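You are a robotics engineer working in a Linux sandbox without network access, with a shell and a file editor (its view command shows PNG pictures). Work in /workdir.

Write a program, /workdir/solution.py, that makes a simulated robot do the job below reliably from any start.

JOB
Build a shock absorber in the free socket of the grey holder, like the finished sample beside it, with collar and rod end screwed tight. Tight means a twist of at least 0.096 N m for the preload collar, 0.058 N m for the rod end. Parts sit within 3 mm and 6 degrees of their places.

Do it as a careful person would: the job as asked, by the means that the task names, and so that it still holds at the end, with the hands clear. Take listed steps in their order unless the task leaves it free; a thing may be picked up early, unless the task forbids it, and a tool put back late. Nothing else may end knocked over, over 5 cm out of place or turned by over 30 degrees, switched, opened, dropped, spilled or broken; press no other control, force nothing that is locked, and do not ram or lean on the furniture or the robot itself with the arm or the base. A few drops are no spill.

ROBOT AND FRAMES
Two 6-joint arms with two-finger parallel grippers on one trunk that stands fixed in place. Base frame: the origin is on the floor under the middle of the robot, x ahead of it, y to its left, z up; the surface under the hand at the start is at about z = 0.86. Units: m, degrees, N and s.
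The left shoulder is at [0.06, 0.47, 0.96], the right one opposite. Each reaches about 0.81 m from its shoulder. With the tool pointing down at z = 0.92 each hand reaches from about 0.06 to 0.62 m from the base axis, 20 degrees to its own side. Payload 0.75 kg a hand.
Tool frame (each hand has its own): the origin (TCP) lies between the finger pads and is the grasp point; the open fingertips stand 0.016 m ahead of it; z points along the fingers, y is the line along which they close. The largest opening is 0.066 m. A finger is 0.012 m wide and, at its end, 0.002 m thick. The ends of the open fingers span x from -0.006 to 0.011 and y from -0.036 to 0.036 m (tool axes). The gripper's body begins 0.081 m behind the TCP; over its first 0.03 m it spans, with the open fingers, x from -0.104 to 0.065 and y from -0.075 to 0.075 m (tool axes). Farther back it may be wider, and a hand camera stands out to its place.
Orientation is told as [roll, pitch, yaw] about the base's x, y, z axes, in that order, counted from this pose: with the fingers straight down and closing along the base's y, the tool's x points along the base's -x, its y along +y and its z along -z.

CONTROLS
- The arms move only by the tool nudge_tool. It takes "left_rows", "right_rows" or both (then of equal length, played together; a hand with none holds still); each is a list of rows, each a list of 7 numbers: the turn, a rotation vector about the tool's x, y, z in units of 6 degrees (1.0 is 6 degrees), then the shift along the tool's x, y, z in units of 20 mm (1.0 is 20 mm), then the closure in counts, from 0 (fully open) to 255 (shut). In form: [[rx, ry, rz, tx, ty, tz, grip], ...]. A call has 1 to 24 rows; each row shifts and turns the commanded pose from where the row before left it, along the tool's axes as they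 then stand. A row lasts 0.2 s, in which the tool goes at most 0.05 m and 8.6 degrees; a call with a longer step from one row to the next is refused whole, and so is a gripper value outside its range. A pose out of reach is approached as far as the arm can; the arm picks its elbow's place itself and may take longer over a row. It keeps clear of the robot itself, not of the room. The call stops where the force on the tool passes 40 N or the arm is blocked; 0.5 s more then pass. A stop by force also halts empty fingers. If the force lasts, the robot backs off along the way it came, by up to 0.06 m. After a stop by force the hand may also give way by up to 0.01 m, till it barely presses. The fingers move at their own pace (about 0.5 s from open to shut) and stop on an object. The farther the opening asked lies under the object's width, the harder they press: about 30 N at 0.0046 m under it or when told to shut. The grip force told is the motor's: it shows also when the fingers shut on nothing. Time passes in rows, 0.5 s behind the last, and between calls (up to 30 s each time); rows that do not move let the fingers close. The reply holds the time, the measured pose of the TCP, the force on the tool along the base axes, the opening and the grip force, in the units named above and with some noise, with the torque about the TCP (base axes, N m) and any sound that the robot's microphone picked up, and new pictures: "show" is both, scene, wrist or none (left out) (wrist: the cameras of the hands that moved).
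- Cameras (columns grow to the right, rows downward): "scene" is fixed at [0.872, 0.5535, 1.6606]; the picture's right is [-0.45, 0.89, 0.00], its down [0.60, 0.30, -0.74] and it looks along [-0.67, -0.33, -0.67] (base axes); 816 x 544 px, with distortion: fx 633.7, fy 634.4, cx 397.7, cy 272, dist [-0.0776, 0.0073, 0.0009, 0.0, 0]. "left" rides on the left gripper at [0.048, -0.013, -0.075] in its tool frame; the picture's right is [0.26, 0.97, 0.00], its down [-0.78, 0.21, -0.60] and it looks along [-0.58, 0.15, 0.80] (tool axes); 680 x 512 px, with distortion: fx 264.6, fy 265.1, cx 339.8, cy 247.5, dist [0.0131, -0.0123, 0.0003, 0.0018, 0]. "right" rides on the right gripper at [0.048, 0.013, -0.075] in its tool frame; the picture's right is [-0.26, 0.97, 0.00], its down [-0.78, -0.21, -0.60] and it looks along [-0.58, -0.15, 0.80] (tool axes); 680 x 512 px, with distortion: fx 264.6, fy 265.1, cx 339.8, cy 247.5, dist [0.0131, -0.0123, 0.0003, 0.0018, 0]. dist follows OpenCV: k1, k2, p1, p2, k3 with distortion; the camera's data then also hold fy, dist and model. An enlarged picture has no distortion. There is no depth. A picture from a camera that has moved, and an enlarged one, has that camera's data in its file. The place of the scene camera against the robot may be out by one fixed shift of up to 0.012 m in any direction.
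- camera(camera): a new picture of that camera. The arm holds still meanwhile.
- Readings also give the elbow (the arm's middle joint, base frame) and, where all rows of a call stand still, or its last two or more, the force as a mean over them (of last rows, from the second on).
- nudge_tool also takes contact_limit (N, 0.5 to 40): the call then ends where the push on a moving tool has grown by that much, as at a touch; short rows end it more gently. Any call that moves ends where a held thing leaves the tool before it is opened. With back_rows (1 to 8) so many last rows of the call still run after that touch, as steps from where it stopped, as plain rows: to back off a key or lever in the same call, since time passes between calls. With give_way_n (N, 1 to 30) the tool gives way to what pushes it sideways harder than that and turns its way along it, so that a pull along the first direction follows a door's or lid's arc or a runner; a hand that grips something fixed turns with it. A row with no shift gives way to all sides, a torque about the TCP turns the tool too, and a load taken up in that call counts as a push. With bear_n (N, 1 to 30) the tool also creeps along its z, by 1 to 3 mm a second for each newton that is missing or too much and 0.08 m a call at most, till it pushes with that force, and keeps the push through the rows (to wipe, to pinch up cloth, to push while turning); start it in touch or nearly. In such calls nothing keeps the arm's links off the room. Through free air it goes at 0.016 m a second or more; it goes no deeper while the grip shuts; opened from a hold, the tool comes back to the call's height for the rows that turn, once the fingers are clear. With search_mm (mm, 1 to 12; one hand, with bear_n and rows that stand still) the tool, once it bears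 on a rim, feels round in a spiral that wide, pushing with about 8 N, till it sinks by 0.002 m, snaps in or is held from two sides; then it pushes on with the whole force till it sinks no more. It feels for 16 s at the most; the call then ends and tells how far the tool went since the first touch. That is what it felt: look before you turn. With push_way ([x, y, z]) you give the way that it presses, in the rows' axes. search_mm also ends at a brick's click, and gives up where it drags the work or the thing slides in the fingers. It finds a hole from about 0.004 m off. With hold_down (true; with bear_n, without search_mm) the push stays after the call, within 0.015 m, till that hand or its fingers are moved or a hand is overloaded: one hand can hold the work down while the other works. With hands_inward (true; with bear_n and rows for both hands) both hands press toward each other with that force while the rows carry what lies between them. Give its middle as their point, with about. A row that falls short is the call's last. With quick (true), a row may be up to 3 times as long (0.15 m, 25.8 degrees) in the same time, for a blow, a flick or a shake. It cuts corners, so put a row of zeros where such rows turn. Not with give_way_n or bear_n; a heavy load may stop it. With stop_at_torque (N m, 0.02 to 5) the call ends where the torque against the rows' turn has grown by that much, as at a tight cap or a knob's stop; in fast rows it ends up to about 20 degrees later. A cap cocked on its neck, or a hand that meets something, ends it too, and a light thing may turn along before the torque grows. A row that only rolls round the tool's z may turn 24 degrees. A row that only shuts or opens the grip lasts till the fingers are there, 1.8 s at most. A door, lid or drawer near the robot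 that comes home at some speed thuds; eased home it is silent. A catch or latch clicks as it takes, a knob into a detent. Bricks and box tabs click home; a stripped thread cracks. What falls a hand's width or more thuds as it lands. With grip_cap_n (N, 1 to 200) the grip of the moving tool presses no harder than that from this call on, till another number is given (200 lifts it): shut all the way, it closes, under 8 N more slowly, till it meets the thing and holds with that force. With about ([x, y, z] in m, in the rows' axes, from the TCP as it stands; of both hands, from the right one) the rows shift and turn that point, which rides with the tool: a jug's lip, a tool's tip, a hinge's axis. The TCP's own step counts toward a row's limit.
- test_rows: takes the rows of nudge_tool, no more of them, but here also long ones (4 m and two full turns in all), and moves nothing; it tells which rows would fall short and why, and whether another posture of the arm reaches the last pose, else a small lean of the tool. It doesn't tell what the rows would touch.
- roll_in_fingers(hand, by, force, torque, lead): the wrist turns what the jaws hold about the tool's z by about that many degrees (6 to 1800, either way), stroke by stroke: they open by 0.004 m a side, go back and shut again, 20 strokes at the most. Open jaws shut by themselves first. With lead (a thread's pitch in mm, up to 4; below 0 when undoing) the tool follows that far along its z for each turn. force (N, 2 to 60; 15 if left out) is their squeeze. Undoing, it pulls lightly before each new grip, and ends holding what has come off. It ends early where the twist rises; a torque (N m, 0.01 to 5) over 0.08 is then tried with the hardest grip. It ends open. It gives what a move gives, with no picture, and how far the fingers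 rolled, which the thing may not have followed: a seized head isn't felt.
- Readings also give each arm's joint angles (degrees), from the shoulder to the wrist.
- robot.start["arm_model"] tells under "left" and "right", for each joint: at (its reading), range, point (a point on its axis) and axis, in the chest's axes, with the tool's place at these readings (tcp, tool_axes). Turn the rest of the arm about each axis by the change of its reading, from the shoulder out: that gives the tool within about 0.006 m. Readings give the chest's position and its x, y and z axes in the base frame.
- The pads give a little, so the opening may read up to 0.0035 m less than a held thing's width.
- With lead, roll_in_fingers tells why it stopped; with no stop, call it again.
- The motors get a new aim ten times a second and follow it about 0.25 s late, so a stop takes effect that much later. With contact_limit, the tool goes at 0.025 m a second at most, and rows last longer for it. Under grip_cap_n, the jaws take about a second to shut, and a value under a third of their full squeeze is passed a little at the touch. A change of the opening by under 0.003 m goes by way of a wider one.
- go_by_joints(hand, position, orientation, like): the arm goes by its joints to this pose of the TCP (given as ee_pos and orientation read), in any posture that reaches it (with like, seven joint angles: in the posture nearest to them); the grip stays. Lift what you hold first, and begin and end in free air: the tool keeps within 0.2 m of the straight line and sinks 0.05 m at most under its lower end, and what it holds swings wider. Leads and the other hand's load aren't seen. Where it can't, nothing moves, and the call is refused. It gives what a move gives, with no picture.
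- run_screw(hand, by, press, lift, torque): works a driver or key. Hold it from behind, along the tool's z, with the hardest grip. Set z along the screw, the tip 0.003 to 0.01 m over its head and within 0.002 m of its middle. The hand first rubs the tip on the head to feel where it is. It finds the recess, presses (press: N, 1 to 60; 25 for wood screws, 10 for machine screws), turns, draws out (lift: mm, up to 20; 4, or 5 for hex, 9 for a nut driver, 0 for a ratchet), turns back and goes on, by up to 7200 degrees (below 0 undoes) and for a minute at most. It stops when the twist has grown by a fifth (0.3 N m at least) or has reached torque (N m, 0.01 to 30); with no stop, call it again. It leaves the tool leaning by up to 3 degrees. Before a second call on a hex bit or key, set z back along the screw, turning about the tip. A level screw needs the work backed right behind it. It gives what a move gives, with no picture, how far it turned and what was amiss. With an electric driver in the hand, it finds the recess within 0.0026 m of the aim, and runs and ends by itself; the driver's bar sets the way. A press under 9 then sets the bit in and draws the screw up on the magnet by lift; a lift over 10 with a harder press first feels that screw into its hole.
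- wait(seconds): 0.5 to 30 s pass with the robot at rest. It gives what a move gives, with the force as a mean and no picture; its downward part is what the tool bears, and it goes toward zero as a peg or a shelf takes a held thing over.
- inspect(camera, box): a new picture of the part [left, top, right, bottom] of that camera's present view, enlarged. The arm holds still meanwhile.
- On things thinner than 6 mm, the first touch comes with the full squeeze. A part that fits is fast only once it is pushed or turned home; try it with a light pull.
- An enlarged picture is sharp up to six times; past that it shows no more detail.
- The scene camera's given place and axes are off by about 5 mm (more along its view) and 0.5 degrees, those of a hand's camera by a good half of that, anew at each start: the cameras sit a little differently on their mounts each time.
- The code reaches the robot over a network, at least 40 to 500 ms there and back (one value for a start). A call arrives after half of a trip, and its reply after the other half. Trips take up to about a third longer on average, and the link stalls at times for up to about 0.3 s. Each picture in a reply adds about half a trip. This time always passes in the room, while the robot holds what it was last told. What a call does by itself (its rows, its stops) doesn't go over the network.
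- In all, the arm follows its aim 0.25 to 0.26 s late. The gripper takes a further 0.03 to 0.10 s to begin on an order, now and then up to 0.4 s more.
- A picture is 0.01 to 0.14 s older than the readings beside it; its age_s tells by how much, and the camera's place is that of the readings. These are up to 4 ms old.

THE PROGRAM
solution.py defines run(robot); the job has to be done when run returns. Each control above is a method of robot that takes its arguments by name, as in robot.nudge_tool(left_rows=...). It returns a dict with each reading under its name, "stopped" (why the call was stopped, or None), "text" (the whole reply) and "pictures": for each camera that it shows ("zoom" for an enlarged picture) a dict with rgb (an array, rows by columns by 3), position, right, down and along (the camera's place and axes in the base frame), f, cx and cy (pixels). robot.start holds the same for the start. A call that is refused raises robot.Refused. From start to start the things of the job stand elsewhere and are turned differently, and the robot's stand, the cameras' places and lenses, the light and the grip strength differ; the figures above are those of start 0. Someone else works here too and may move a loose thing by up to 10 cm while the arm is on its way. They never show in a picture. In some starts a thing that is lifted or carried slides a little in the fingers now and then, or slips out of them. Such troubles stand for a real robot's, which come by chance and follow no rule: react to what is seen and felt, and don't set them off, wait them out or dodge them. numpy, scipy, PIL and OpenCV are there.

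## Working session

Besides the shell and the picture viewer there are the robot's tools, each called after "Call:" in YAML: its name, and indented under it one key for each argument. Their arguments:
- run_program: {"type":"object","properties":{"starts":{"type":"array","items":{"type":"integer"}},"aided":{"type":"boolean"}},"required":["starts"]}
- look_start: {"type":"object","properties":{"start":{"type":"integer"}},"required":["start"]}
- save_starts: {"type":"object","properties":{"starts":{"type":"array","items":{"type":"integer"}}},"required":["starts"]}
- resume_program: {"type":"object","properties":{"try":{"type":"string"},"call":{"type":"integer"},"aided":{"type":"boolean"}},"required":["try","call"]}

Start 0 reads:
t: 0.0
left_ee_pos: [0.3589, 0.6769, 1.0689]
left_orientation: [-0.9, 1.4, 0.1]
left_ft_force: [0.1, -0.1, -0.3]
left_moment: [0.01, -0.01, -0.04]
left_opening: 0.066
left_grip_force: 0.0
left_joint angles: [-34.7, 1.9, 0.0, 86.1, 0.0, 93.7, -34.6]
left_elbow: [0.1171, 0.509, 1.2581]
right_ee_pos: [0.3096, -0.1698, 1.0791]
right_orientation: [-0.7, 0.5, 0.2]
right_ft_force: [0.8, -0.1, -0.1]
right_moment: [-0.04, 0.01, 0.01]
right_opening: 0.066
right_grip_force: 0.1
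right_joint angles: [50.3, 6.9, 0.0, 77.8, 0.0, 96.3, 50.0]
right_elbow: [0.121, -0.3969, 1.251]
chest position: [0.0002, -0.0, 0.96]
chest axes: [[1.0, 0.0, 0.0], [0.0, 1.0, 0.0], [0.0, 0.0, 1.0]]
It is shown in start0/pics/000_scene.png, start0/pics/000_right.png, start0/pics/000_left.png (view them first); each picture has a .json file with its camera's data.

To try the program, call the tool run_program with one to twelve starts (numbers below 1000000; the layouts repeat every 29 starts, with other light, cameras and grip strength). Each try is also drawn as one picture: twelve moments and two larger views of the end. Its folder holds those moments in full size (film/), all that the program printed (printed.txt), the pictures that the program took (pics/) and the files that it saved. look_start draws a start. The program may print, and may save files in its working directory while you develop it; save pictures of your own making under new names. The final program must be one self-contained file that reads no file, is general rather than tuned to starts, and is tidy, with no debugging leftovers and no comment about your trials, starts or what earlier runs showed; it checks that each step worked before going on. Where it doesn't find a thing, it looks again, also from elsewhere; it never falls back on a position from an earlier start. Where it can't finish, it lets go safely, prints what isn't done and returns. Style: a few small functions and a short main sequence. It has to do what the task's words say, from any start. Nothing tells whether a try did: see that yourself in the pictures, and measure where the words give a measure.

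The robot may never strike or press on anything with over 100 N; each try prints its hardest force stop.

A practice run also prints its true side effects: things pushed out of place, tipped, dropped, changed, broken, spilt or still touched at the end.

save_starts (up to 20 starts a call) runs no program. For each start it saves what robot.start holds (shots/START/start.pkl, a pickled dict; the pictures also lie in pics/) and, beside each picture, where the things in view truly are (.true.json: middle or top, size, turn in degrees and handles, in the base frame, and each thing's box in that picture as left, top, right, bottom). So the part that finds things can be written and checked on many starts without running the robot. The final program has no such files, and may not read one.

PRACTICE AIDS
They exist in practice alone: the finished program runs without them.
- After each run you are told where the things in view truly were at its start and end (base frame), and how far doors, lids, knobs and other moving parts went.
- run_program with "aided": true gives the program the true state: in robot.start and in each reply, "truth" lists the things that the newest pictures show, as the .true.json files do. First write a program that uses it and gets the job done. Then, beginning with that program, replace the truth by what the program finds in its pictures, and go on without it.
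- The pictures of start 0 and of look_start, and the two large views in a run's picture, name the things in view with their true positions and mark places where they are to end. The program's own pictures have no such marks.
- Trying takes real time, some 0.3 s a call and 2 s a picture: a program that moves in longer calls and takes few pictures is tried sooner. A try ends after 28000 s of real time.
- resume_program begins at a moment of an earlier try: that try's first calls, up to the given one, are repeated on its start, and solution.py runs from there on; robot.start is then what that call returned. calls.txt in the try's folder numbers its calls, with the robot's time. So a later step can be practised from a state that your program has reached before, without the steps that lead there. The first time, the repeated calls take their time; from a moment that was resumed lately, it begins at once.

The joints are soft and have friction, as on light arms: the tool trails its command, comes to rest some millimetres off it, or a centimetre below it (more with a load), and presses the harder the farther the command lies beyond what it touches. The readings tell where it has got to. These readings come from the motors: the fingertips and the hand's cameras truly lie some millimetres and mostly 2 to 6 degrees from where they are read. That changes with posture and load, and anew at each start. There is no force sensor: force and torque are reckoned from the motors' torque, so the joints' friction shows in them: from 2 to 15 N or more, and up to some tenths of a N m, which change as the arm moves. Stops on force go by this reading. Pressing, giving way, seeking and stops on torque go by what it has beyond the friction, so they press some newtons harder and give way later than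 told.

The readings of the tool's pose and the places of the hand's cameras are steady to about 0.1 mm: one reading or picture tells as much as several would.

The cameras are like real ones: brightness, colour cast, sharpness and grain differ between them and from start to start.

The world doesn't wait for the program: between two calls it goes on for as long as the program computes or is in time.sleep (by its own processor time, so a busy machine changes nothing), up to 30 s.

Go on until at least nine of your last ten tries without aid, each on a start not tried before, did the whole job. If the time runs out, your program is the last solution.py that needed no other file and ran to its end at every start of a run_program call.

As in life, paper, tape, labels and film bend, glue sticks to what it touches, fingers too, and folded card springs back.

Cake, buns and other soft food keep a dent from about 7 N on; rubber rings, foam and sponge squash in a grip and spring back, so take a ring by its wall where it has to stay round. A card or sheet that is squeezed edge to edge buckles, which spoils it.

```bash
cd /workdir; ls -laR . | head -50; cat start0/pics/*.json; nproc; free -g; python3 -V; python3 -c "import cv2, scipy, numpy; print(cv2.__version__, scipy.__version__, numpy.__version__)"
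```

```text
.:
total 16
drwxr-xr-x  4 agent agent 4096 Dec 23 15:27 .
drwxr-xr-x 22 root  root  4096 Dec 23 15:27 ..
drwxr-xr-x  2 agent agent 4096 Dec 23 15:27 pics
drwxr-xr-x  3 agent agent 4096 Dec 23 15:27 start0

./pics:
total 8
drwxr-xr-x 2 agent agent 4096 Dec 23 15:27 .
drwxr-xr-x 4 agent agent 4096 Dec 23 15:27 ..

./start0:
total 12
drwxr-xr-x 3 agent agent 4096 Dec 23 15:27 .
drwxr-xr-x 4 agent agent 4096 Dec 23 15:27 ..
drwxr-xr-x 2 agent agent 4096 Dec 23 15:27 pics

./start0/pics:
total 1628
drwxr-xr-x 2 agent agent   4096 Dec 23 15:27 .
drwxr-xr-x 3 agent agent   4096 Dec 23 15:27 ..
-rw-r--r-- 1 agent agent    277 Jan  1  1970 000_left.json
-rw-r--r-- 1 agent agent 472067 Jan  1  1970 000_left.png
-rw-r--r-- 1 agent agent    279 Jan  1  1970 000_right.json
-rw-r--r-- 1 agent agent 425745 Jan  1  1970 000_right.png
-rw-r--r-- 1 agent agent    269 Jan  1  1970 000_scene.json
-rw-r--r-- 1 agent agent 744956 Jan  1  1970 000_scene.png
{"position": [0.3129, 0.6651, 1.1452], "right": [-0.2592, 0.9658, -0.0089], "down": [0.7893, 0.2171, 0.5744], "along": [0.5567, 0.1418, -0.8186], "f": 264.6, "cx": 339.8, "cy": 247.5, "fy": 265.1, "dist": [0.0131, -0.0123, 0.0003, 0.0018, 0], "model": "radial", "age_s": 0.034}{"position": [0.2614, -0.1564, 1.1539], "right": [0.2522, 0.9676, -0.0143], "down": [0.7826, -0.1952, 0.5912], "along": [0.5692, -0.1602, -0.8064], "f": 264.6, "cx": 339.8, "cy": 247.5, "fy": 265.1, "dist": [0.0131, -0.0123, 0.0003, 0.0018, 0], "model": "radial", "age_s": 0.019}{"position": [0.872, 0.5535, 1.6606], "right": [-0.448, 0.894, 0.0], "down": [0.5966, 0.299, -0.7448], "along": [-0.6659, -0.3337, -0.6673], "f": 633.7, "cx": 397.7, "cy": 272.0, "fy": 634.4, "dist": [-0.0776, 0.0073, 0.0009, 0.0, 0], "model": "radial", "age_s": 0.088}2
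               total        used        free      shared  buff/cache   available
Mem:               3           0           3           0           0           3
Swap:              0           0           0
Python 3.13.15
4.12.0 1.16.1 2.3.5
```

View /workdir/start0/pics/000_scene.png

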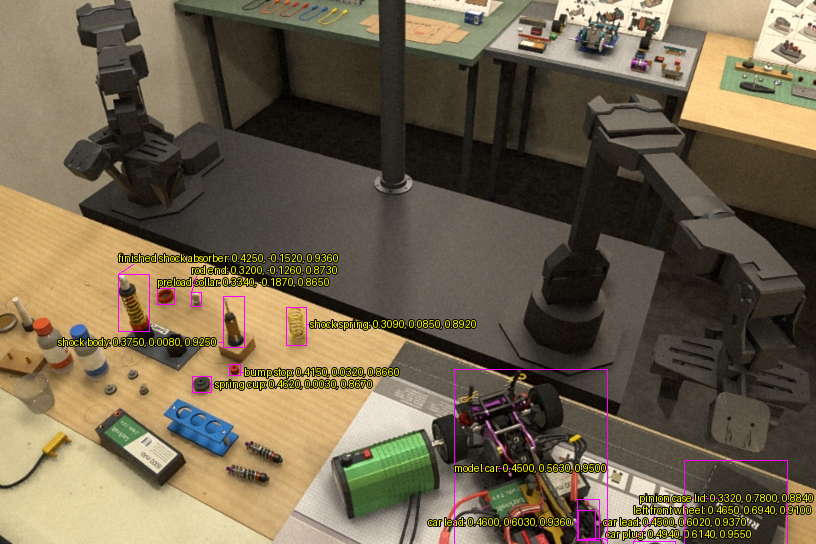

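View /workdir/start0/pics/000_right.png

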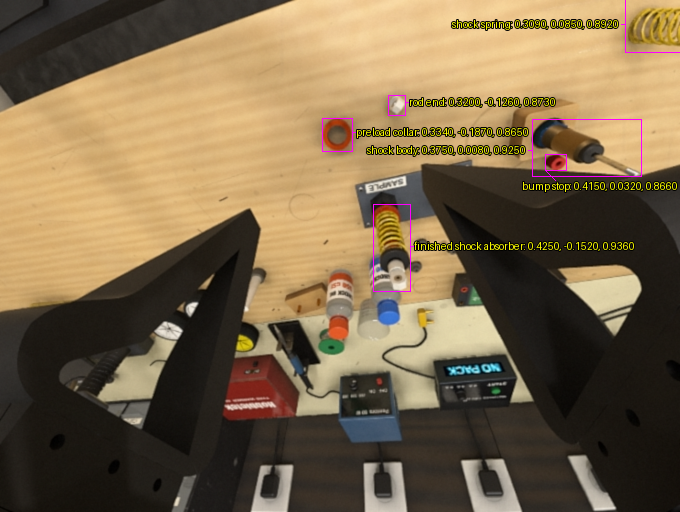

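View /workdir/start0/pics/000_left.png

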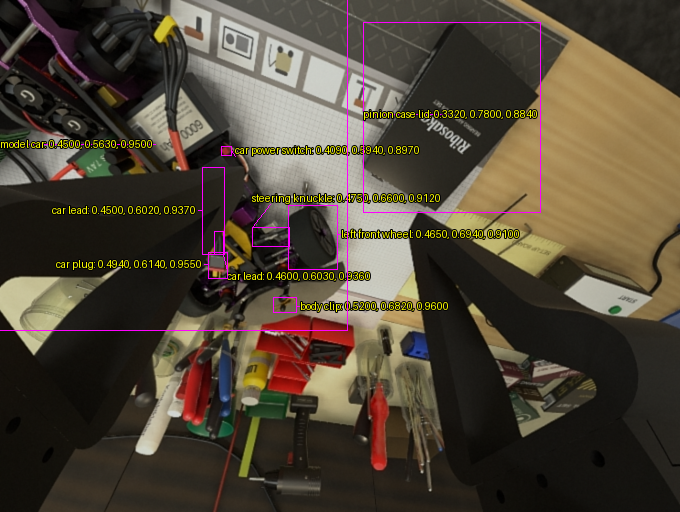

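Call:
save_starts:
  starts: [0,1,2,3,4,5,6,7,8,9,10,11,12,13,14,15,16,17,18,19]

```text
shots/0: start.pkl, pics/000_scene.true.json, pics/000_right.true.json, pics/000_left.true.json
shots/1: start.pkl, pics/000_scene.true.json, pics/000_right.true.json, pics/000_left.true.json
shots/2: start.pkl, pics/000_scene.true.json, pics/000_right.true.json, pics/000_left.true.json
shots/3: start.pkl, pics/000_scene.true.json, pics/000_right.true.json, pics/000_left.true.json
shots/4: start.pkl, pics/000_scene.true.json, pics/000_right.true.json, pics/000_left.true.json
shots/5: start.pkl, pics/000_scene.true.json, pics/000_right.true.json, pics/000_left.true.json
shots/6: start.pkl, pics/000_scene.true.json, pics/000_right.true.json, pics/000_left.true.json
shots/7: start.pkl, pics/000_scene.true.json, pics/000_right.true.json, pics/000_left.true.json
shots/8: start.pkl, pics/000_scene.true.json, pics/000_right.true.json, pics/000_left.true.json
shots/9: start.pkl, pics/000_scene.true.json, pics/000_right.true.json, pics/000_left.true.json
shots/10: start.pkl, pics/000_scene.true.json, pics/000_right.true.json, pics/000_left.true.json
shots/11: start.pkl, pics/000_scene.true.json, pics/000_right.true.json, pics/000_left.true.json
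shots/12: start.pkl, pics/000_scene.true.json, pics/000_right.true.json, pics/000_left.true.json
shots/13: start.pkl, pics/000_scene.true.json, pics/000_right.true.json, pics/000_left.true.json
shots/14: start.pkl, pics/000_scene.true.json, pics/000_right.true.json, pics/000_left.true.json
shots/15: start.pkl, pics/000_scene.true.json, pics/000_right.true.json, pics/000_left.true.json
shots/16: start.pkl, pics/000_scene.true.json, pics/000_right.true.json, pics/000_left.true.json
shots/17: start.pkl, pics/000_scene.true.json, pics/000_right.true.json, pics/000_left.true.json
shots/18: start.pkl, pics/000_scene.true.json, pics/000_right.true.json, pics/000_left.true.json
shots/19: start.pkl, pics/000_scene.true.json, pics/000_right.true.json, pics/000_left.true.json
```

Call:
look_start:
  start: 1

```text
t: 0.0
left_ee_pos: [0.2867, 0.032, 1.0778]
left_orientation: [1.0, 0.5, -0.2]
left_ft_force: [-0.4, 0.7, -0.3]
left_moment: [0.02, -0.02, -0.06]
left_opening: 0.0659
left_grip_force: 0.0
left_joint angles: [62.6, 33.0, 0.0, 37.9, 0.0, 110.2, 62.4]
left_elbow: [0.1582, 0.281, 1.179]
right_ee_pos: [0.3017, -0.1843, 1.0801]
right_orientation: [-0.6, 0.5, 0.1]
right_ft_force: [-0.5, 0.9, 0.2]
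right_moment: [-0.02, 0.0, -0.02]
right_opening: 0.0659
right_grip_force: 0.1
right_joint angles: [49.8, 3.5, 0.0, 81.9, 0.0, 95.4, 49.6]
right_elbow: [0.11, -0.411, 1.2558]
chest position: [-0.0, -0.0001, 0.9601]
chest axes: [[1.0, -0.0002, 0.0], [0.0002, 1.0, 0.0], [0.0, 0.0, 1.0]]
pictures: runs/002_start1/pics/000_scene.png, runs/002_start1/pics/000_right.png, runs/002_start1/pics/000_left.png
```

```bash
cd /workdir; cat shots/0/pics/000_scene.true.json; echo; cat shots/0/pics/000_right.true.json; echo; python3 -c "
import pickle
d=pickle.load(open('shots/0/start.pkl','rb'))
for k,v in d.items():
    if k=='pictures':
        for c,p in v.items(): print(c,{kk:(vv.shape if kk=='rgb' else vv) for kk,vv in p.items()})
    else: print(k,repr(v))
"
```

```text
{"time_s": 0.0, "things": [{"name": "shock body", "centre": [0.375, 0.008, 0.925], "size": [0.022, 0.025, 0.119], "yaw": -90.0, "tilt": 0, "foot_top_z": [0.865, 0.984], "box": [223, 296, 244, 347]}, {"name": "bump stop", "centre": [0.415, 0.032, 0.866], "size": [0.014, 0.014, 0.012], "yaw": -5.0, "tilt": 0, "foot_top_z": [0.86, 0.872], "box": [229, 364, 240, 375]}, {"name": "shock spring", "centre": [0.309, 0.085, 0.892], "size": [0.025, 0.025, 0.065], "yaw": 94.0, "tilt": 0, "foot_top_z": [0.86, 0.925], "box": [286, 307, 306, 345]}, {"name": "spring cup", "centre": [0.462, 0.003, 0.867], "size": [0.027, 0.027, 0.014], "yaw": -152.0, "tilt": 0, "foot_top_z": [0.86, 0.874], "box": [192, 376, 211, 392]}, {"name": "preload collar", "centre": [0.334, -0.187, 0.865], "size": [0.03, 0.03, 0.009], "yaw": -110.0, "tilt": 0, "foot_top_z": [0.86, 0.869], "box": [157, 288, 174, 304]}, {"name": "rod end", "centre": [0.32, -0.126, 0.873], "size": [0.014, 0.013, 0.026], "yaw": 133.0, "tilt": 0, "foot_top_z": [0.86, 0.886], "box":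 [191, 292, 201, 306]}, {"name": "car lead", "centre": [0.45, 0.602, 0.937], "corners": [[0.481, 0.614, 0.952], [0.481, 0.614, 0.952], [0.421, 0.585, 0.92], [0.421, 0.585, 0.92]], "top_z": 0.952, "box": [577, 499, 599, 540]}, {"name": "car lead", "centre": [0.46, 0.603, 0.936], "corners": [[0.487, 0.612, 0.952], [0.487, 0.612, 0.952], [0.437, 0.588, 0.92], [0.437, 0.588, 0.92]], "top_z": 0.952, "box": [578, 510, 595, 539]}, {"name": "finished shock absorber", "centre": [0.425, -0.152, 0.936], "size": [0.03, 0.03, 0.138], "yaw": -90.0, "tilt": 0, "foot_top_z": [0.867, 1.005], "box": [118, 274, 149, 331]}, {"name": "car plug", "centre": [0.494, 0.614, 0.955], "size": [0.014, 0.008, 0.023], "yaw": 98.0, "tilt": 107, "foot_top_z": [0.948, 0.962], "box": [587, 538, 602, 558]}, {"name": "left front wheel", "centre": [0.465, 0.694, 0.91], "moves": "turns", "axis": [0.73, -0.68, 0.0], "pivot": [0.474, 0.685, 0.91], "now": -0.0, "shut_open": [0.0, 360.0], "box": [633, 541, 675, 559]}, {"name": "body clip", "centre": [0.52, 0.682, 0.96], "size": [0.028, 0.01, 0.001], "yaw": -43.0, "tilt": 0, "foot_top_z": [0.959, 0.96]}, {"name": "steering knuckle", "centre": [0.475, 0.66, 0.912], "moves": "turns", "axis": [0.0, 0.0, 1.0], "pivot": [0.477, 0.683, 0.91], "now": 0.0, "shut_open": [0.0, 18.0]}, {"name": "car power switch", "centre": [0.409, 0.594, 0.897], "handles": [[0.409, 0.595, 0.898]], "moves": "slides", "axis": [0.68, 0.73, 0.0], "now": 0.0, "shut_open": [0.0, 0.006]}, {"name": "pinion case lid", "centre": [0.332, 0.78, 0.884], "handles": [[0.266, 0.793, 0.883]], "moves": "turns", "axis": [0.19, 0.98, 0.0], "pivot": [0.396, 0.768, 0.882], "now": -0.0, "shut_open": [0.0, 115.0], "box": [684, 460, 787, 557]}, {"name": "model car", "centre": [0.45, 0.563, 0.95], "size": [0.177, 0.397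, 0.132], "yaw": -43.0, "tilt": 0, "foot_top_z": [0.883, 1.016], "box": [454, 369, 607, 562]}]}
{"time_s": 0.0, "things": [{"name": "shock body", "centre": [0.375, 0.008, 0.925], "size": [0.022, 0.025, 0.119], "yaw": -90.0, "tilt": 0, "foot_top_z": [0.865, 0.984], "box": [532, 119, 641, 176]}, {"name": "bump stop", "centre": [0.415, 0.032, 0.866], "size": [0.014, 0.014, 0.012], "yaw": -5.0, "tilt": 0, "foot_top_z": [0.86, 0.872], "box": [545, 154, 566, 170]}, {"name": "shock spring", "centre": [0.309, 0.085, 0.892], "size": [0.025, 0.025, 0.065], "yaw": 94.0, "tilt": 0, "foot_top_z": [0.86, 0.925], "box": [625, -2, 708, 52]}, {"name": "spring cup", "centre": [0.462, 0.003, 0.867], "size": [0.027, 0.027, 0.014], "yaw": -152.0, "tilt": 0, "foot_top_z": [0.86, 0.874]}, {"name": "preload collar", "centre": [0.334, -0.187, 0.865], "size": [0.03, 0.03, 0.009], "yaw": -110.0, "tilt": 0, "foot_top_z": [0.86, 0.869], "box": [322, 118, 352, 151]}, {"name": "rod end", "centre": [0.32, -0.126, 0.873], "size": [0.014, 0.013, 0.026], "yaw": 133.0, "tilt": 0, "foot_top_z": [0.86, 0.886], "box": [388, 95, 405, 115]}, {"name": "car lead", "centre": [0.45, 0.602, 0.937], "corners": [[0.481, 0.614, 0.952], [0.481, 0.614, 0.952], [0.421, 0.585, 0.92], [0.421, 0.585, 0.92]], "top_z": 0.952}, {"name": "car lead", "centre": [0.46, 0.603, 0.936], "corners": [[0.487, 0.612, 0.952], [0.487, 0.612, 0.952], [0.437, 0.588, 0.92], [0.437, 0.588, 0.92]], "top_z": 0.952}, {"name": "finished shock absorber", "centre": [0.425, -0.152, 0.936], "size": [0.03, 0.03, 0.138], "yaw": -90.0, "tilt": 0, "foot_top_z": [0.867, 1.005], "box": [373, 204, 410, 291]}, {"name": "car plug", "centre": [0.494, 0.614, 0.955], "size": [0.014, 0.008, 0.023], "yaw": 98.0, "tilt": 107, "foot_top_z": [0.948, 0.962]}, {"name": "left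 front wheel", "centre": [0.465, 0.694, 0.91], "moves": "turns", "axis": [0.73, -0.68, 0.0], "pivot": [0.474, 0.685, 0.91], "now": -0.0, "shut_open": [0.0, 360.0]}, {"name": "body clip", "centre": [0.52, 0.682, 0.96], "size": [0.028, 0.01, 0.001], "yaw": -43.0, "tilt": 0, "foot_top_z": [0.959, 0.96]}, {"name": "steering knuckle", "centre": [0.475, 0.66, 0.912], "moves": "turns", "axis": [0.0, 0.0, 1.0], "pivot": [0.477, 0.683, 0.91], "now": 0.0, "shut_open": [0.0, 18.0]}, {"name": "car power switch", "centre": [0.409, 0.594, 0.897], "handles": [[0.409, 0.595, 0.898]], "moves": "slides", "axis": [0.68, 0.73, 0.0], "now": 0.0, "shut_open": [0.0, 0.006]}, {"name": "pinion case lid", "centre": [0.332, 0.78, 0.884], "handles": [[0.266, 0.793, 0.883]], "moves": "turns", "axis": [0.19, 0.98, 0.0], "pivot": [0.396, 0.768, 0.882], "now": -0.0, "shut_open": [0.0, 115.0]}, {"name": "model car", "centre": [0.45, 0.563, 0.95], "size": [0.177, 0.397, 0.132], "yaw": -43.0, "tilt": 0, "foot_top_z": [0.883, 1.016]}]}
stopped None
text 't: 0.0\nleft_ee_pos: [0.3589, 0.6769, 1.0689]\nleft_orientation: [-0.9, 1.4, 0.1]\nleft_ft_force: [0.1, -0.1, -0.3]\nleft_moment: [0.01, -0.01, -0.04]\nleft_opening: 0.066\nleft_grip_force: 0.0\nleft_joint angles: [-34.7, 1.9, 0.0, 86.1, 0.0, 93.7, -34.6]\nleft_elbow: [0.1171, 0.509, 1.2581]\nright_ee_pos: [0.3096, -0.1698, 1.0791]\nright_orientation: [-0.7, 0.5, 0.2]\nright_ft_force: [0.8, -0.1, -0.1]\nright_moment: [-0.04, 0.01, 0.01]\nright_opening: 0.066\nright_grip_force: 0.1\nright_joint angles: [50.3, 6.9, 0.0, 77.8, 0.0, 96.3, 50.0]\nright_elbow: [0.121, -0.3969, 1.251]\nchest position: [0.0002, -0.0, 0.96]\nchest axes: [[1.0, 0.0, 0.0], [0.0, 1.0, 0.0], [0.0, 0.0, 1.0]]'
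t 0.0
left_ee_pos [0.3589, 0.6769, 1.0689]
left_orientation [-0.9, 1.4, 0.1]
left_ft_force [0.1, -0.1, -0.3]
left_moment [0.01, -0.01, -0.04]
left_opening 0.066
left_grip_force 0.0
left_joint angles [-34.7, 1.9, 0.0, 86.1, 0.0, 93.7, -34.6]
left_elbow [0.1171, 0.509, 1.2581]
right_ee_pos [0.3096, -0.1698, 1.0791]
right_orientation [-0.7, 0.5, 0.2]
right_ft_force [0.8, -0.1, -0.1]
right_moment [-0.04, 0.01, 0.01]
right_opening 0.066
right_grip_force 0.1
right_joint angles [50.3, 6.9, 0.0, 77.8, 0.0, 96.3, 50.0]
right_elbow [0.121, -0.3969, 1.251]
chest position [0.0002, -0.0, 0.96]
chest axes [[1.0, 0.0, 0.0], [0.0, 1.0, 0.0], [0.0, 0.0, 1.0]]
scene {'position': array([0.872 , 0.5535, 1.6606]), 'right': array([-0.448,  0.894,  0.   ]), 'down': array([ 0.5966,  0.299 , -0.7448]), 'along': array([-0.6659, -0.3337, -0.6673]), 'f': 633.7, 'cx': 397.7, 'cy': 272.0, 'fy': 634.4, 'dist': array([-0.0776,  0.0073,  0.0009,  0.    ,  0.    ]), 'model': 'radial', 'age_s': 0.088, 'rgb': (544, 816, 3)}
right {'position': array([ 0.2614, -0.1564,  1.1539]), 'right': array([ 0.2522,  0.9676, -0.0143]), 'down': array([ 0.7826, -0.1952,  0.5912]), 'along': array([ 0.5692, -0.1602, -0.8064]), 'f': 264.6, 'cx': 339.8, 'cy': 247.5, 'fy': 265.1, 'dist': array([ 0.0131, -0.0123,  0.0003,  0.0018,  0.    ]), 'model': 'radial', 'age_s': 0.019, 'rgb': (512, 680, 3)}
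left {'position': array([0.3129, 0.6651, 1.1452]), 'right': array([-0.2592,  0.9658, -0.0089]), 'down': array([0.7893, 0.2171, 0.5744]), 'along': array([ 0.5567,  0.1418, -0.8186]), 'f': 264.6, 'cx': 339.8, 'cy': 247.5, 'fy': 265.1, 'dist': array([ 0.0131, -0.0123,  0.0003,  0.0018,  0.    ]), 'model': 'radial', 'age_s': 0.034, 'rgb': (512, 680, 3)}
arm_model {'left': {'at': [-34.66, 1.9, 0.0, 86.09, -0.05, 93.68, -34.58], 'range': [[-175.0, 175.0], [-104.0, 70.0], [0.0, 0.0], [2.0, 178.0], [-175.0, 175.0], [-105.0, 126.0], [-175.0, 175.0]], 'point': [[0.06, 0.47, -0.048], [0.06, 0.47, 0.0], [0.06, 0.47, 0.0], [0.1171, 0.5095, 0.2979], [0.2815, 0.6232, 0.3049], [0.3637, 0.68, 0.3084], [0.3612, 0.6783, 0.2037]], 'axis': [[0.0, 0.0, -1.0], [-0.5687, 0.8226, 0.0], [0.0, 0.0, 0.0], [-0.5687, 0.8226, 0.0], [-0.822, -0.5683, -0.0352], [-0.5687, 0.8225, 0.0008], [0.0244, 0.0159, 0.9996]], 'slides': [False, False, False, False, False, False, False], 'tcp': [0.3589, 0.6768, 0.1088], 'tool_axes': [[-0.9997, -0.002, 0.0236], [-0.0024, 0.9999, -0.0158], [-0.0236, -0.0159, -0.9996]]}, 'right': {'at': [50.25, 6.86, 0.0, 77.75, 0.0, 96.29, 50.03], 'range': [[-175.0, 175.0], [-104.0, 70.0], [0.0, 0.0], [2.0, 178.0], [-175.0, 175.0], [-105.0, 126.0], [-175.0, 175.0]], 'point': [[0.06, -0.47, -0.0481], [0.06, -0.47, 0.0], [0.06, -0.47, 0.0], [0.1207, -0.397, 0.2907], [0.248, -0.2439, 0.3095], [0.3117, -0.1673, 0.3189], [0.3106, -0.1686, 0.2142]], 'axis': [[0.0, 0.0, 1.0], [-0.7689, 0.6394, 0.0], [0.0, 0.0, 0.0], [-0.7689, 0.6394, 0.0], [0.6365, 0.7655, 0.0939], [-0.7689, 0.6394, 0.0001], [-0.0101, -0.0121, -0.9999]], 'slides': [False, False, False, False, False, False, False], 'tcp': [0.3097, -0.1698, 0.1192], 'tool_axes': [[-1.0, -0.0031, 0.0093], [-0.0032, 0.9999, -0.012], [-0.0093, -0.0121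, -0.9999]]}}
```

View /workdir/runs/002_start1/pics/000_scene.png

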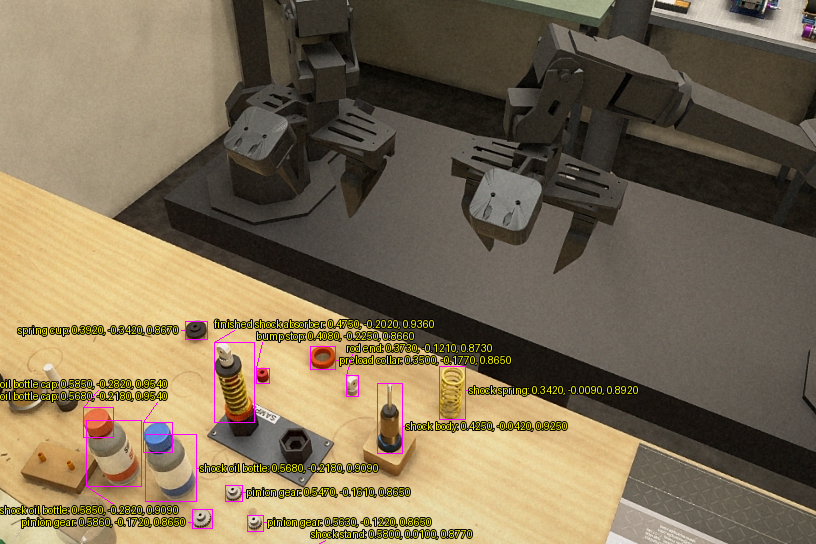

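Call:
save_starts:
  starts: [20,21,22,23,24,25,26,27,28,29,30,31,32,33,34,35,36,37,38,39]

```text
shots/20: start.pkl, pics/000_scene.true.json, pics/000_right.true.json, pics/000_left.true.json
shots/21: start.pkl, pics/000_scene.true.json, pics/000_right.true.json, pics/000_left.true.json
shots/22: start.pkl, pics/000_scene.true.json, pics/000_right.true.json, pics/000_left.true.json
shots/23: start.pkl, pics/000_scene.true.json, pics/000_right.true.json, pics/000_left.true.json
shots/24: start.pkl, pics/000_scene.true.json, pics/000_right.true.json, pics/000_left.true.json
shots/25: start.pkl, pics/000_scene.true.json, pics/000_right.true.json, pics/000_left.true.json
shots/26: start.pkl, pics/000_scene.true.json, pics/000_right.true.json, pics/000_left.true.json
shots/27: start.pkl, pics/000_scene.true.json, pics/000_right.true.json, pics/000_left.true.json
shots/28: start.pkl, pics/000_scene.true.json, pics/000_right.true.json, pics/000_left.true.json
shots/29: start.pkl, pics/000_scene.true.json, pics/000_right.true.json, pics/000_left.true.json
shots/30: start.pkl, pics/000_scene.true.json, pics/000_right.true.json, pics/000_left.true.json
shots/31: start.pkl, pics/000_scene.true.json, pics/000_right.true.json, pics/000_left.true.json
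shots/32: start.pkl, pics/000_scene.true.json, pics/000_right.true.json, pics/000_left.true.json
shots/33: start.pkl, pics/000_scene.true.json, pics/000_right.true.json, pics/000_left.true.json
shots/34: start.pkl, pics/000_scene.true.json, pics/000_right.true.json, pics/000_left.true.json
shots/35: start.pkl, pics/000_scene.true.json, pics/000_right.true.json, pics/000_left.true.json
shots/36: start.pkl, pics/000_scene.true.json, pics/000_right.true.json, pics/000_left.true.json
shots/37: start.pkl, pics/000_scene.true.json, pics/000_right.true.json, pics/000_left.true.json
shots/38: start.pkl, pics/000_scene.true.json, pics/000_right.true.json, pics/000_left.true.json
shots/39: start.pkl, pics/000_scene.true.json, pics/000_right.true.json, pics/000_left.true.json
```

```bash
cd /workdir; mkdir -p dev view; cat > dev/survey.py <<'E'
import pickle,json,numpy as np,cv2
names=['shock body','preload collar','bump stop','shock spring','spring cup','rod end','finished shock absorber']
ims=[]
for s in range(40):
    d=pickle.load(open(f'shots/{s}/start.pkl','rb'))
    T={}
    for c in ['scene','right','left']:
        for t in json.load(open(f'shots/{s}/pics/000_{c}.true.json'))['things']: T[t['name']]=t
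    print(s,'L',d['left_ee_pos'],'R',d['right_ee_pos'],'cam',d['pictures']['scene']['position'],d['pictures']['scene']['f'], d['pictures']['scene']['rgb'].shape,d['pictures']['right']['f'])
    print('    ',' | '.join(f"{n.split()[-1][:4]} {T[n]['centre']} y{T[n]['yaw']:.0f} t{T[n]['tilt']}" if n in T else n+' ??' for n in names))
    ims.append(cv2.resize(d['pictures']['scene']['rgb'],(612,408),interpolation=cv2.INTER_AREA))
for k in range(0,36,9):
    m=np.vstack([np.hstack(ims[k+3*i:k+3*i+3]) for i in range(3)])
    cv2.imwrite(f'view/scenes{k}.png',m[...,::-1])
E
python3 dev/survey.py
```

```text
0 L [0.3589, 0.6769, 1.0689] R [0.3096, -0.1698, 1.0791] cam [0.872  0.5535 1.6606] 633.7 (544, 816, 3) 264.6
     body [0.375, 0.008, 0.925] y-90 t0 | coll [0.334, -0.187, 0.865] y-110 t0 | stop [0.415, 0.032, 0.866] y-5 t0 | spri [0.309, 0.085, 0.892] y94 t0 | cup [0.462, 0.003, 0.867] y-152 t0 | end [0.32, -0.126, 0.873] y133 t0 | abso [0.425, -0.152, 0.936] y-90 t0
1 L [0.2867, 0.032, 1.0778] R [0.3017, -0.1843, 1.0801] cam [0.7809 0.1508 1.5279] 689.1 (544, 816, 3) 264.6
     body [0.425, -0.042, 0.925] y-90 t0 | coll [0.35, -0.177, 0.865] y-94 t0 | stop [0.408, -0.225, 0.866] y-14 t0 | spri [0.342, -0.009, 0.892] y-70 t0 | cup [0.392, -0.342, 0.867] y141 t0 | end [0.373, -0.121, 0.873] y-15 t0 | abso [0.475, -0.202, 0.936] y-90 t0
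2 L [0.2748, 0.0886, 1.0794] R [0.3269, -0.7169, 1.0713] cam [0.4116 0.5566 1.5674] 649.8 (544, 816, 3) 264.6
     body [0.425, 0.158, 0.925] y-90 t0 | coll [0.366, -0.058, 0.865] y80 t0 | stop [0.41, 0.092, 0.866] y112 t0 | spri [0.481, -0.128, 0.892] y171 t0 | cup [0.373, 0.239, 0.867] y-94 t0 | end [0.504, -0.08, 0.873] y16 t0 | abso [0.475, -0.002, 0.936] y-90 t0
3 L [0.2874, 0.0233, 1.0776] R [0.3409, -0.2416, 1.0797] cam [ 0.7065 -0.2715  1.57  ] 660.9 (544, 816, 3) 264.6
     body [0.375, 0.058, 0.925] y-90 t0 | coll [0.334, -0.148, 0.865] y13 t0 | stop [0.282, 0.091, 0.866] y32 t0 | spri [0.341, -0.283, 0.892] y33 t0 | cup [0.313, -0.042, 0.867] y-136 t0 | end [0.343, -0.199, 0.873] y-94 t0 | abso [0.425, -0.102, 0.936] y-90 t0
4 L [0.2702, 0.1043, 1.1152] R [0.3198, -0.7243, 1.0719] cam [0.744  0.1901 1.679 ] 647.5 (544, 816, 3) 264.6
     body [0.425, 0.108, 0.925] y-90 t0 | coll [0.433, -0.126, 0.865] y115 t0 | stop [0.362, 0.131, 0.866] y22 t0 | spri [0.391, -0.009, 0.892] y-102 t0 | cup [0.424, -0.233, 0.867] y-93 t0 | end [0.466, -0.248, 0.873] y-176 t0 | abso [0.475, -0.052, 0.936] y-90 t0
5 L [0.2955, 0.1942, 1.1136] R [0.2769, -0.0801, 1.0781] cam [0.5968 0.5574 1.5126] 620.6 (544, 816, 3) 264.6
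     body [0.375, 0.108, 0.925] y-90 t0 | coll [0.329, 0.0, 0.865] y16 t0 | stop [0.424, 0.252, 0.866] y79 t0 | spri [0.441, 0.108, 0.892] y96 t0 | cup [0.298, 0.171, 0.867] y9 t0 | end [0.46, -0.177, 0.873] y-145 t0 | abso [0.425, -0.052, 0.936] y-90 t0
6 L [0.3035, 0.1812, 1.0788] R [0.2699, -0.1008, 1.079] cam [0.8506 0.0187 1.4633] 689.1 (544, 816, 3) 264.6
     body [0.375, 0.108, 0.925] y-90 t0 | coll [0.322, -0.025, 0.865] y-17 t0 | stop [0.383, -0.179, 0.866] y176 t0 | spri [0.45, 0.116, 0.892] y-90 t0 | cup [0.25, 0.172, 0.867] y-119 t0 | end [0.376, -0.12, 0.873] y-174 t0 | abso [0.425, -0.052, 0.936] y-90 t0
7 L [0.2773, 0.0818, 1.1055] R [0.2673, -0.1091, 1.0788] cam [0.7058 0.3094 1.5243] 629.2 (544, 816, 3) 264.6
     body [0.375, 0.108, 0.925] y-90 t0 | coll [0.294, -0.119, 0.865] y-35 t0 | stop [0.351, 0.17, 0.866] y179 t0 | spri [0.303, -0.035, 0.892] y-10 t0 | cup [0.463, 0.091, 0.867] y179 t0 | end [0.356, -0.058, 0.873] y137 t0 | abso [0.425, -0.052, 0.936] y-90 t0
8 L [0.3836, 0.3095, 1.0797] R [0.2748, -0.0881, 1.0789] cam [ 0.8696 -0.1078  1.4118] 689.1 (544, 816, 3) 264.6
     body [0.375, 0.108, 0.925] y-90 t0 | coll [0.261, -0.003, 0.865] y89 t0 | stop [0.328, -0.062, 0.866] y51 t0 | spri [0.365, 0.178, 0.892] y76 t0 | cup [0.451, 0.13, 0.867] y34 t0 | end [0.364, -0.156, 0.873] y-132 t0 | abso [0.425, -0.052, 0.936] y-90 t0
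9 L [0.2628, 0.1205, 1.1177] R [0.2702, -0.1015, 1.0787] cam [0.8366 0.224  1.3981] 672.0 (544, 816, 3) 264.6
     body [0.375, 0.058, 0.925] y-90 t0 | coll [0.308, -0.008, 0.865] y-47 t0 | stop [0.349, -0.055, 0.866] y-53 t0 | spri [0.453, 0.073, 0.892] y53 t0 | cup [0.404, 0.146, 0.867] y174 t0 | end [0.399, -0.165, 0.873] y160 t0 | abso [0.425, -0.102, 0.936] y-90 t0
10 L [0.2864, 0.038, 1.0778] R [0.2825, -0.2132, 1.1373] cam [0.8211 0.1763 1.5276] 689.1 (544, 816, 3) 264.6
     body [0.425, 0.008, 0.925] y-90 t0 | coll [0.382, -0.106, 0.865] y26 t0 | stop [0.398, -0.043, 0.866] y148 t0 | spri [0.484, -0.325, 0.892] y-117 t0 | cup [0.366, 0.104, 0.867] y155 t0 | end [0.474, -0.252, 0.873] y45 t0 | abso [0.475, -0.152, 0.936] y-90 t0
11 L [0.2771, 0.0819, 1.0788] R [0.2905, -0.2016, 1.1369] cam [0.7208 0.1683 1.6024] 605.9 (544, 816, 3) 264.6
     body [0.425, 0.058, 0.925] y-90 t0 | coll [0.304, -0.134, 0.865] y-9 t0 | stop [0.388, 0.005, 0.866] y59 t0 | spri [0.405, -0.062, 0.892] y-91 t0 | cup [0.488, 0.093, 0.867] y-112 t0 | end [0.364, -0.031, 0.873] y175 t0 | abso [0.475, -0.102, 0.936] y-90 t0
12 L [0.3129, 0.1642, 1.0791] R [0.2849, -0.0421, 1.0782] cam [-0.1388  0.3531  1.6419] 689.1 (544, 816, 3) 264.6
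     body [0.375, 0.158, 0.925] y-90 t0 | coll [0.447, -0.088, 0.865] y-52 t0 | stop [0.331, -0.129, 0.866] y18 t0 | spri [0.291, 0.166, 0.892] y146 t0 | cup [0.342, 0.277, 0.867] y-74 t0 | end [0.312, -0.022, 0.873] y105 t0 | abso [0.425, -0.002, 0.936] y-90 t0
13 L [0.2842, 0.0486, 1.0774] R [0.3132, -0.1637, 1.1247] cam [ 0.8331 -0.2939  1.4643] 632.7 (544, 816, 3) 264.6
     body [0.425, 0.008, 0.925] y-90 t0 | coll [0.311, -0.18, 0.865] y-154 t0 | stop [0.389, -0.046, 0.866] y-94 t0 | spri [0.352, 0.016, 0.892] y119 t0 | cup [0.339, -0.123, 0.867] y48 t0 | end [0.441, -0.219, 0.873] y26 t0 | abso [0.475, -0.152, 0.936] y-90 t0
14 L [0.2612, 0.1254, 1.1097] R [0.3059, -0.1779, 1.1288] cam [-0.1783 -0.3795  1.5637] 689.1 (544, 816, 3) 264.6
     body [0.375, 0.058, 0.925] y-90 t0 | coll [0.267, -0.123, 0.865] y22 t0 | stop [0.312, -0.152, 0.866] y77 t0 | spri [0.297, 0.078, 0.892] y-75 t0 | cup [0.468, 0.143, 0.867] y-26 t0 | end [0.27, -0.205, 0.873] y18 t0 | abso [0.425, -0.102, 0.936] y-90 t0
15 L [0.2806, 0.0675, 1.0785] R [0.29, -0.2024, 1.1142] cam [0.5326 0.2734 1.6749] 689.1 (544, 816, 3) 264.6
     body [0.375, 0.008, 0.925] y-90 t0 | coll [0.388, -0.224, 0.865] y97 t0 | stop [0.341, -0.122, 0.866] y59 t0 | spri [0.327, 0.099, 0.892] y-37 t0 | cup [0.333, -0.169, 0.867] y79 t0 | end [0.412, -0.357, 0.873] y150 t0 | abso [0.425, -0.152, 0.936] y-90 t0
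16 L [0.3011, 0.4703, 1.1572] R [0.2756, -0.3151, 1.1724] cam [-0.2316 -0.4355  1.6049] 659.1 (544, 816, 3) 264.6
     body [0.375, -0.042, 0.925] y-90 t0 | coll [0.304, -0.273, 0.865] y70 t0 | stop [0.263, -0.218, 0.866] y-81 t0 | spri [0.34, -0.13, 0.892] y-96 t0 | cup [0.291, -0.004, 0.867] y-41 t0 | end [0.289, -0.373, 0.873] y145 t0 | finished shock absorber ??
17 L [0.2822, 0.0627, 1.078] R [0.3101, -0.1701, 1.0799] cam [0.6361 0.2384 1.5868] 689.1 (544, 816, 3) 264.6
     body [0.475, 0.008, 0.925] y-90 t0 | coll [0.376, -0.174, 0.865] y20 t0 | stop [0.526, -0.225, 0.866] y16 t0 | spri [0.405, -0.058, 0.892] y107 t0 | cup [0.416, -0.309, 0.867] y-143 t0 | end [0.478, -0.231, 0.873] y7 t0 | abso [0.525, -0.152, 0.936] y-90 t0
18 L [0.2774, 0.0807, 1.0783] R [0.267, -0.1097, 1.0792] cam [0.6379 0.3969 1.5062] 689.1 (544, 816, 3) 264.6
     body [0.375, 0.108, 0.925] y-90 t0 | coll [0.341, -0.01, 0.865] y-85 t0 | stop [0.272, 0.001, 0.866] y54 t0 | spri [0.274, -0.149, 0.892] y87 t0 | cup [0.418, 0.153, 0.867] y171 t0 | end [0.356, -0.159, 0.873] y-62 t0 | abso [0.425, -0.052, 0.936] y-90 t0
19 L [0.3154, 0.1605, 1.0792] R [0.3118, -0.1659, 1.1004] cam [0.7413 0.428  1.4411] 689.1 (544, 816, 3) 264.6
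     body [0.425, 0.108, 0.925] y-90 t0 | coll [0.343, -0.106, 0.865] y90 t0 | stop [0.413, -0.184, 0.866] y-144 t0 | spri [0.367, -0.018, 0.892] y93 t0 | cup [0.406, 0.19, 0.867] y-39 t0 | end [0.303, -0.139, 0.873] y38 t0 | abso [0.475, -0.052, 0.936] y-90 t0
20 L [0.3139, 0.1634, 1.0796] R [0.2617, -0.1227, 1.0792] cam [0.6332 0.5738 1.4369] 689.1 (544, 816, 3) 264.6
     body [0.425, 0.058, 0.925] y-90 t0 | coll [0.36, -0.074, 0.865] y40 t0 | stop [0.512, -0.152, 0.866] y71 t0 | spri [0.431, 0.172, 0.892] y77 t0 | cup [0.411, -0.012, 0.867] y110 t0 | end [0.407, -0.092, 0.873] y-135 t0 | abso [0.475, -0.102, 0.936] y-90 t0
21 L [0.2832, 0.0564, 1.0782] R [0.3246, -0.2631, 1.1186] cam [ 0.6618 -0.3418  1.5724] 614.9 (544, 816, 3) 264.6
     body [0.375, 0.008, 0.925] y-90 t0 | coll [0.287, -0.064, 0.865] y-21 t0 | stop [0.288, -0.229, 0.866] y126 t0 | spri [0.423, -0.245, 0.892] y15 t0 | cup [0.356, -0.165, 0.867] y118 t0 | end [0.383, -0.267, 0.873] y-91 t0 | abso [0.425, -0.152, 0.936] y-90 t0
22 L [0.2801, 0.0687, 1.078] R [0.3353, -0.249, 1.0794] cam [ 0.7269 -0.2936  1.6376] 607.3 (544, 816, 3) 264.6
     body [0.475, -0.042, 0.925] y-90 t0 | coll [0.382, -0.056, 0.865] y155 t0 | stop [0.389, 0.083, 0.866] y141 t0 | spri [0.429, -0.118, 0.892] y-42 t0 | cup [0.379, -0.14, 0.867] y-179 t0 | end [0.471, -0.163, 0.873] y-31 t0 | abso [0.525, -0.202, 0.936] y-90 t0
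23 L [0.273, 0.0955, 1.0786] R [0.3127, -0.1644, 1.0793] cam [0.6816 0.2572 1.6004] 689.1 (544, 816, 3) 264.6
     body [0.375, 0.058, 0.925] y-90 t0 | coll [0.33, -0.078, 0.865] y-112 t0 | stop [0.372, 0.135, 0.866] y-36 t0 | spri [0.269, -0.084, 0.892] y-139 t0 | cup [0.292, 0.019, 0.867] y-146 t0 | end [0.464, -0.208, 0.873] y78 t0 | abso [0.425, -0.102, 0.936] y-90 t0
24 L [0.2751, 0.0882, 1.0785] R [0.3158, -0.1582, 1.0801] cam [-0.1199 -0.3737  1.457 ] 689.1 (544, 816, 3) 264.6
     body [0.475, 0.108, 0.925] y-90 t0 | coll [0.372, -0.178, 0.865] y-142 t0 | stop [0.437, 0.251, 0.866] y-149 t0 | spri [0.365, -0.077, 0.892] y27 t0 | cup [0.468, -0.101, 0.867] y-67 t0 | end [0.442, -0.188, 0.873] y7 t0 | abso [0.525, -0.052, 0.936] y-90 t0
25 L [0.2813, 0.2156, 1.1479] R [0.2823, -0.0563, 1.0783] cam [ 0.742  -0.0773  1.6069] 609.1 (544, 816, 3) 264.6
     body [0.425, 0.108, 0.925] y-90 t0 | coll [0.383, -0.056, 0.865] y136 t0 | stop [0.321, 0.058, 0.866] y-161 t0 | spri [0.345, 0.223, 0.892] y17 t0 | cup [0.498, 0.128, 0.867] y-72 t0 | end [0.399, -0.108, 0.873] y-169 t0 | abso [0.475, -0.052, 0.936] y-90 t0
26 L [0.2802, 0.0695, 1.0784] R [0.351, -0.2258, 1.0795] cam [-0.1506 -0.4441  1.5184] 689.1 (544, 816, 3) 264.6
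     body [0.375, 0.058, 0.925] y-90 t0 | coll [0.317, -0.003, 0.865] y-35 t0 | stop [0.267, 0.096, 0.866] y75 t0 | spri [0.254, -0.086, 0.892] y-46 t0 | cup [0.311, -0.106, 0.867] y18 t0 | end [0.426, -0.173, 0.873] y-173 t0 | abso [0.425, -0.102, 0.936] y-90 t0
27 L [0.3123, 0.166, 1.0793] R [0.2694, -0.1044, 1.0789] cam [-0.1458  0.4082  1.4113] 689.1 (544, 816, 3) 264.6
     body [0.425, 0.108, 0.925] y-90 t0 | coll [0.365, 0.083, 0.865] y-106 t0 | stop [0.502, 0.108, 0.866] y-103 t0 | spri [0.369, -0.065, 0.892] y129 t0 | cup [0.442, -0.149, 0.867] y-72 t0 | end [0.347, -0.002, 0.873] y162 t0 | abso [0.475, -0.052, 0.936] y-90 t0
28 L [0.2861, 0.0394, 1.0775] R [0.3022, -0.1836, 1.1103] cam [0.9151 0.1548 1.4143] 689.1 (544, 816, 3) 264.6
     body [0.425, 0.008, 0.925] y-90 t0 | coll [0.321, -0.154, 0.865] y132 t0 | stop [0.493, 0.033, 0.866] y15 t0 | spri [0.349, -0.017, 0.892] y-135 t0 | cup [0.508, -0.279, 0.867] y-155 t0 | end [0.378, -0.1, 0.873] y-34 t0 | abso [0.475, -0.152, 0.936] y-90 t0
29 L [0.2743, 0.0908, 1.0783] R [0.3057, -0.1772, 1.0794] cam [0.6233 0.1745 1.6223] 682.7 (544, 816, 3) 264.6
     body [0.375, 0.008, 0.925] y-90 t0 | coll [0.334, -0.187, 0.865] y-110 t0 | stop [0.415, 0.032, 0.866] y-5 t0 | spri [0.309, 0.085, 0.892] y94 t0 | cup [0.462, 0.003, 0.867] y-152 t0 | end [0.32, -0.126, 0.873] y133 t0 | abso [0.425, -0.152, 0.936] y-90 t0
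30 L [0.2831, 0.0557, 1.0779] R [0.3025, -0.1834, 1.124] cam [ 0.7227 -0.5252  1.5221] 609.4 (544, 816, 3) 264.6
     body [0.425, -0.042, 0.925] y-90 t0 | coll [0.35, -0.177, 0.865] y-94 t0 | stop [0.408, -0.225, 0.866] y-14 t0 | spri [0.342, -0.009, 0.892] y-70 t0 | cup [0.392, -0.342, 0.867] y141 t0 | end [0.373, -0.121, 0.873] y-15 t0 | abso [0.475, -0.202, 0.936] y-90 t0
31 L [0.2741, 0.0909, 1.1185] R [0.3267, -0.7169, 1.0712] cam [ 0.9414 -0.1887  1.7579] 614.9 (544, 816, 3) 264.6
     body [0.425, 0.158, 0.925] y-90 t0 | coll [0.366, -0.058, 0.865] y80 t0 | stop [0.41, 0.092, 0.866] y112 t0 | spri [0.481, -0.128, 0.892] y171 t0 | cup [0.373, 0.239, 0.867] y-94 t0 | end [0.504, -0.08, 0.873] y16 t0 | abso [0.475, -0.002, 0.936] y-90 t0
32 L [0.2875, 0.0212, 1.0776] R [0.3165, -0.2736, 1.1105] cam [0.6276 0.3952 1.414 ] 689.1 (544, 816, 3) 264.6
     body [0.375, 0.058, 0.925] y-90 t0 | coll [0.334, -0.148, 0.865] y13 t0 | stop [0.282, 0.091, 0.866] y32 t0 | spri [0.341, -0.283, 0.892] y33 t0 | cup [0.313, -0.042, 0.867] y-136 t0 | end [0.343, -0.199, 0.873] y-94 t0 | abso [0.425, -0.102, 0.936] y-90 t0
33 L [0.2709, 0.1025, 1.1076] R [0.2725, -0.095, 1.0782] cam [ 0.677  -0.5429  1.4572] 618.3 (544, 816, 3) 264.6
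     body [0.425, 0.108, 0.925] y-90 t0 | coll [0.433, -0.126, 0.865] y115 t0 | stop [0.362, 0.131, 0.866] y22 t0 | spri [0.391, -0.009, 0.892] y-102 t0 | cup [0.424, -0.233, 0.867] y-93 t0 | end [0.466, -0.248, 0.873] y-176 t0 | abso [0.475, -0.052, 0.936] y-90 t0
34 L [0.3083, 0.1733, 1.1067] R [0.2719, -0.0959, 1.0786] cam [0.8128 0.1383 1.5866] 689.1 (544, 816, 3) 264.6
     body [0.375, 0.108, 0.925] y-90 t0 | coll [0.329, 0.0, 0.865] y16 t0 | stop [0.424, 0.252, 0.866] y79 t0 | spri [0.441, 0.108, 0.892] y96 t0 | cup [0.298, 0.171, 0.867] y9 t0 | end [0.46, -0.177, 0.873] y-145 t0 | abso [0.425, -0.052, 0.936] y-90 t0
35 L [0.306, 0.1769, 1.1093] R [0.269, -0.1043, 1.0792] cam [ 0.5223 -0.3268  1.6302] 652.2 (544, 816, 3) 264.6
     body [0.375, 0.108, 0.925] y-90 t0 | coll [0.322, -0.025, 0.865] y-17 t0 | stop [0.383, -0.179, 0.866] y176 t0 | spri [0.45, 0.116, 0.892] y-90 t0 | cup [0.25, 0.172, 0.867] y-119 t0 | end [0.376, -0.12, 0.873] y-174 t0 | abso [0.425, -0.052, 0.936] y-90 t0
36 L [0.27, 0.1033, 1.0789] R [0.2633, -0.1188, 1.1104] cam [ 0.8522 -0.1291  1.4198] 681.9 (544, 816, 3) 264.6
     body [0.375, 0.108, 0.925] y-90 t0 | coll [0.294, -0.119, 0.865] y-35 t0 | stop [0.351, 0.17, 0.866] y179 t0 | spri [0.303, -0.035, 0.892] y-10 t0 | cup [0.463, 0.091, 0.867] y179 t0 | end [0.356, -0.058, 0.873] y137 t0 | abso [0.425, -0.052, 0.936] y-90 t0
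37 L [0.349, 0.2306, 1.0794] R [0.282, -0.0626, 1.0784] cam [-0.0833  0.4016  1.5859] 689.1 (544, 816, 3) 264.6
     body [0.375, 0.108, 0.925] y-90 t0 | coll [0.261, -0.003, 0.865] y89 t0 | stop [0.328, -0.062, 0.866] y51 t0 | spri [0.365, 0.178, 0.892] y76 t0 | cup [0.451, 0.131, 0.867] y34 t0 | end [0.364, -0.156, 0.873] y-132 t0 | abso [0.425, -0.052, 0.936] y-90 t0
38 L [0.3125, 0.1657, 1.1105] R [0.2611, -0.1236, 1.126] cam [0.7804 0.3217 1.9135] 689.1 (544, 816, 3) 264.6
     body [0.375, 0.058, 0.925] y-90 t0 | coll [0.308, -0.008, 0.865] y-47 t0 | stop [0.349, -0.055, 0.866] y-53 t0 | spri [0.453, 0.073, 0.892] y53 t0 | cup [0.403, 0.146, 0.867] y174 t0 | end [0.399, -0.165, 0.873] y160 t0 | abso [0.425, -0.102, 0.936] y-90 t0
39 L [0.2854, 0.0421, 1.0779] R [0.2947, -0.2965, 1.1032] cam [ 0.733  -0.5298  1.5128] 615.9 (544, 816, 3) 264.6
     body [0.425, 0.008, 0.925] y-90 t0 | coll [0.382, -0.105, 0.865] y26 t0 | stop [0.398, -0.043, 0.866] y148 t0 | spri [0.484, -0.325, 0.892] y-117 t0 | cup [0.366, 0.104, 0.867] y155 t0 | end [0.474, -0.252, 0.873] y45 t0 | abso [0.475, -0.152, 0.936] y-90 t0
```

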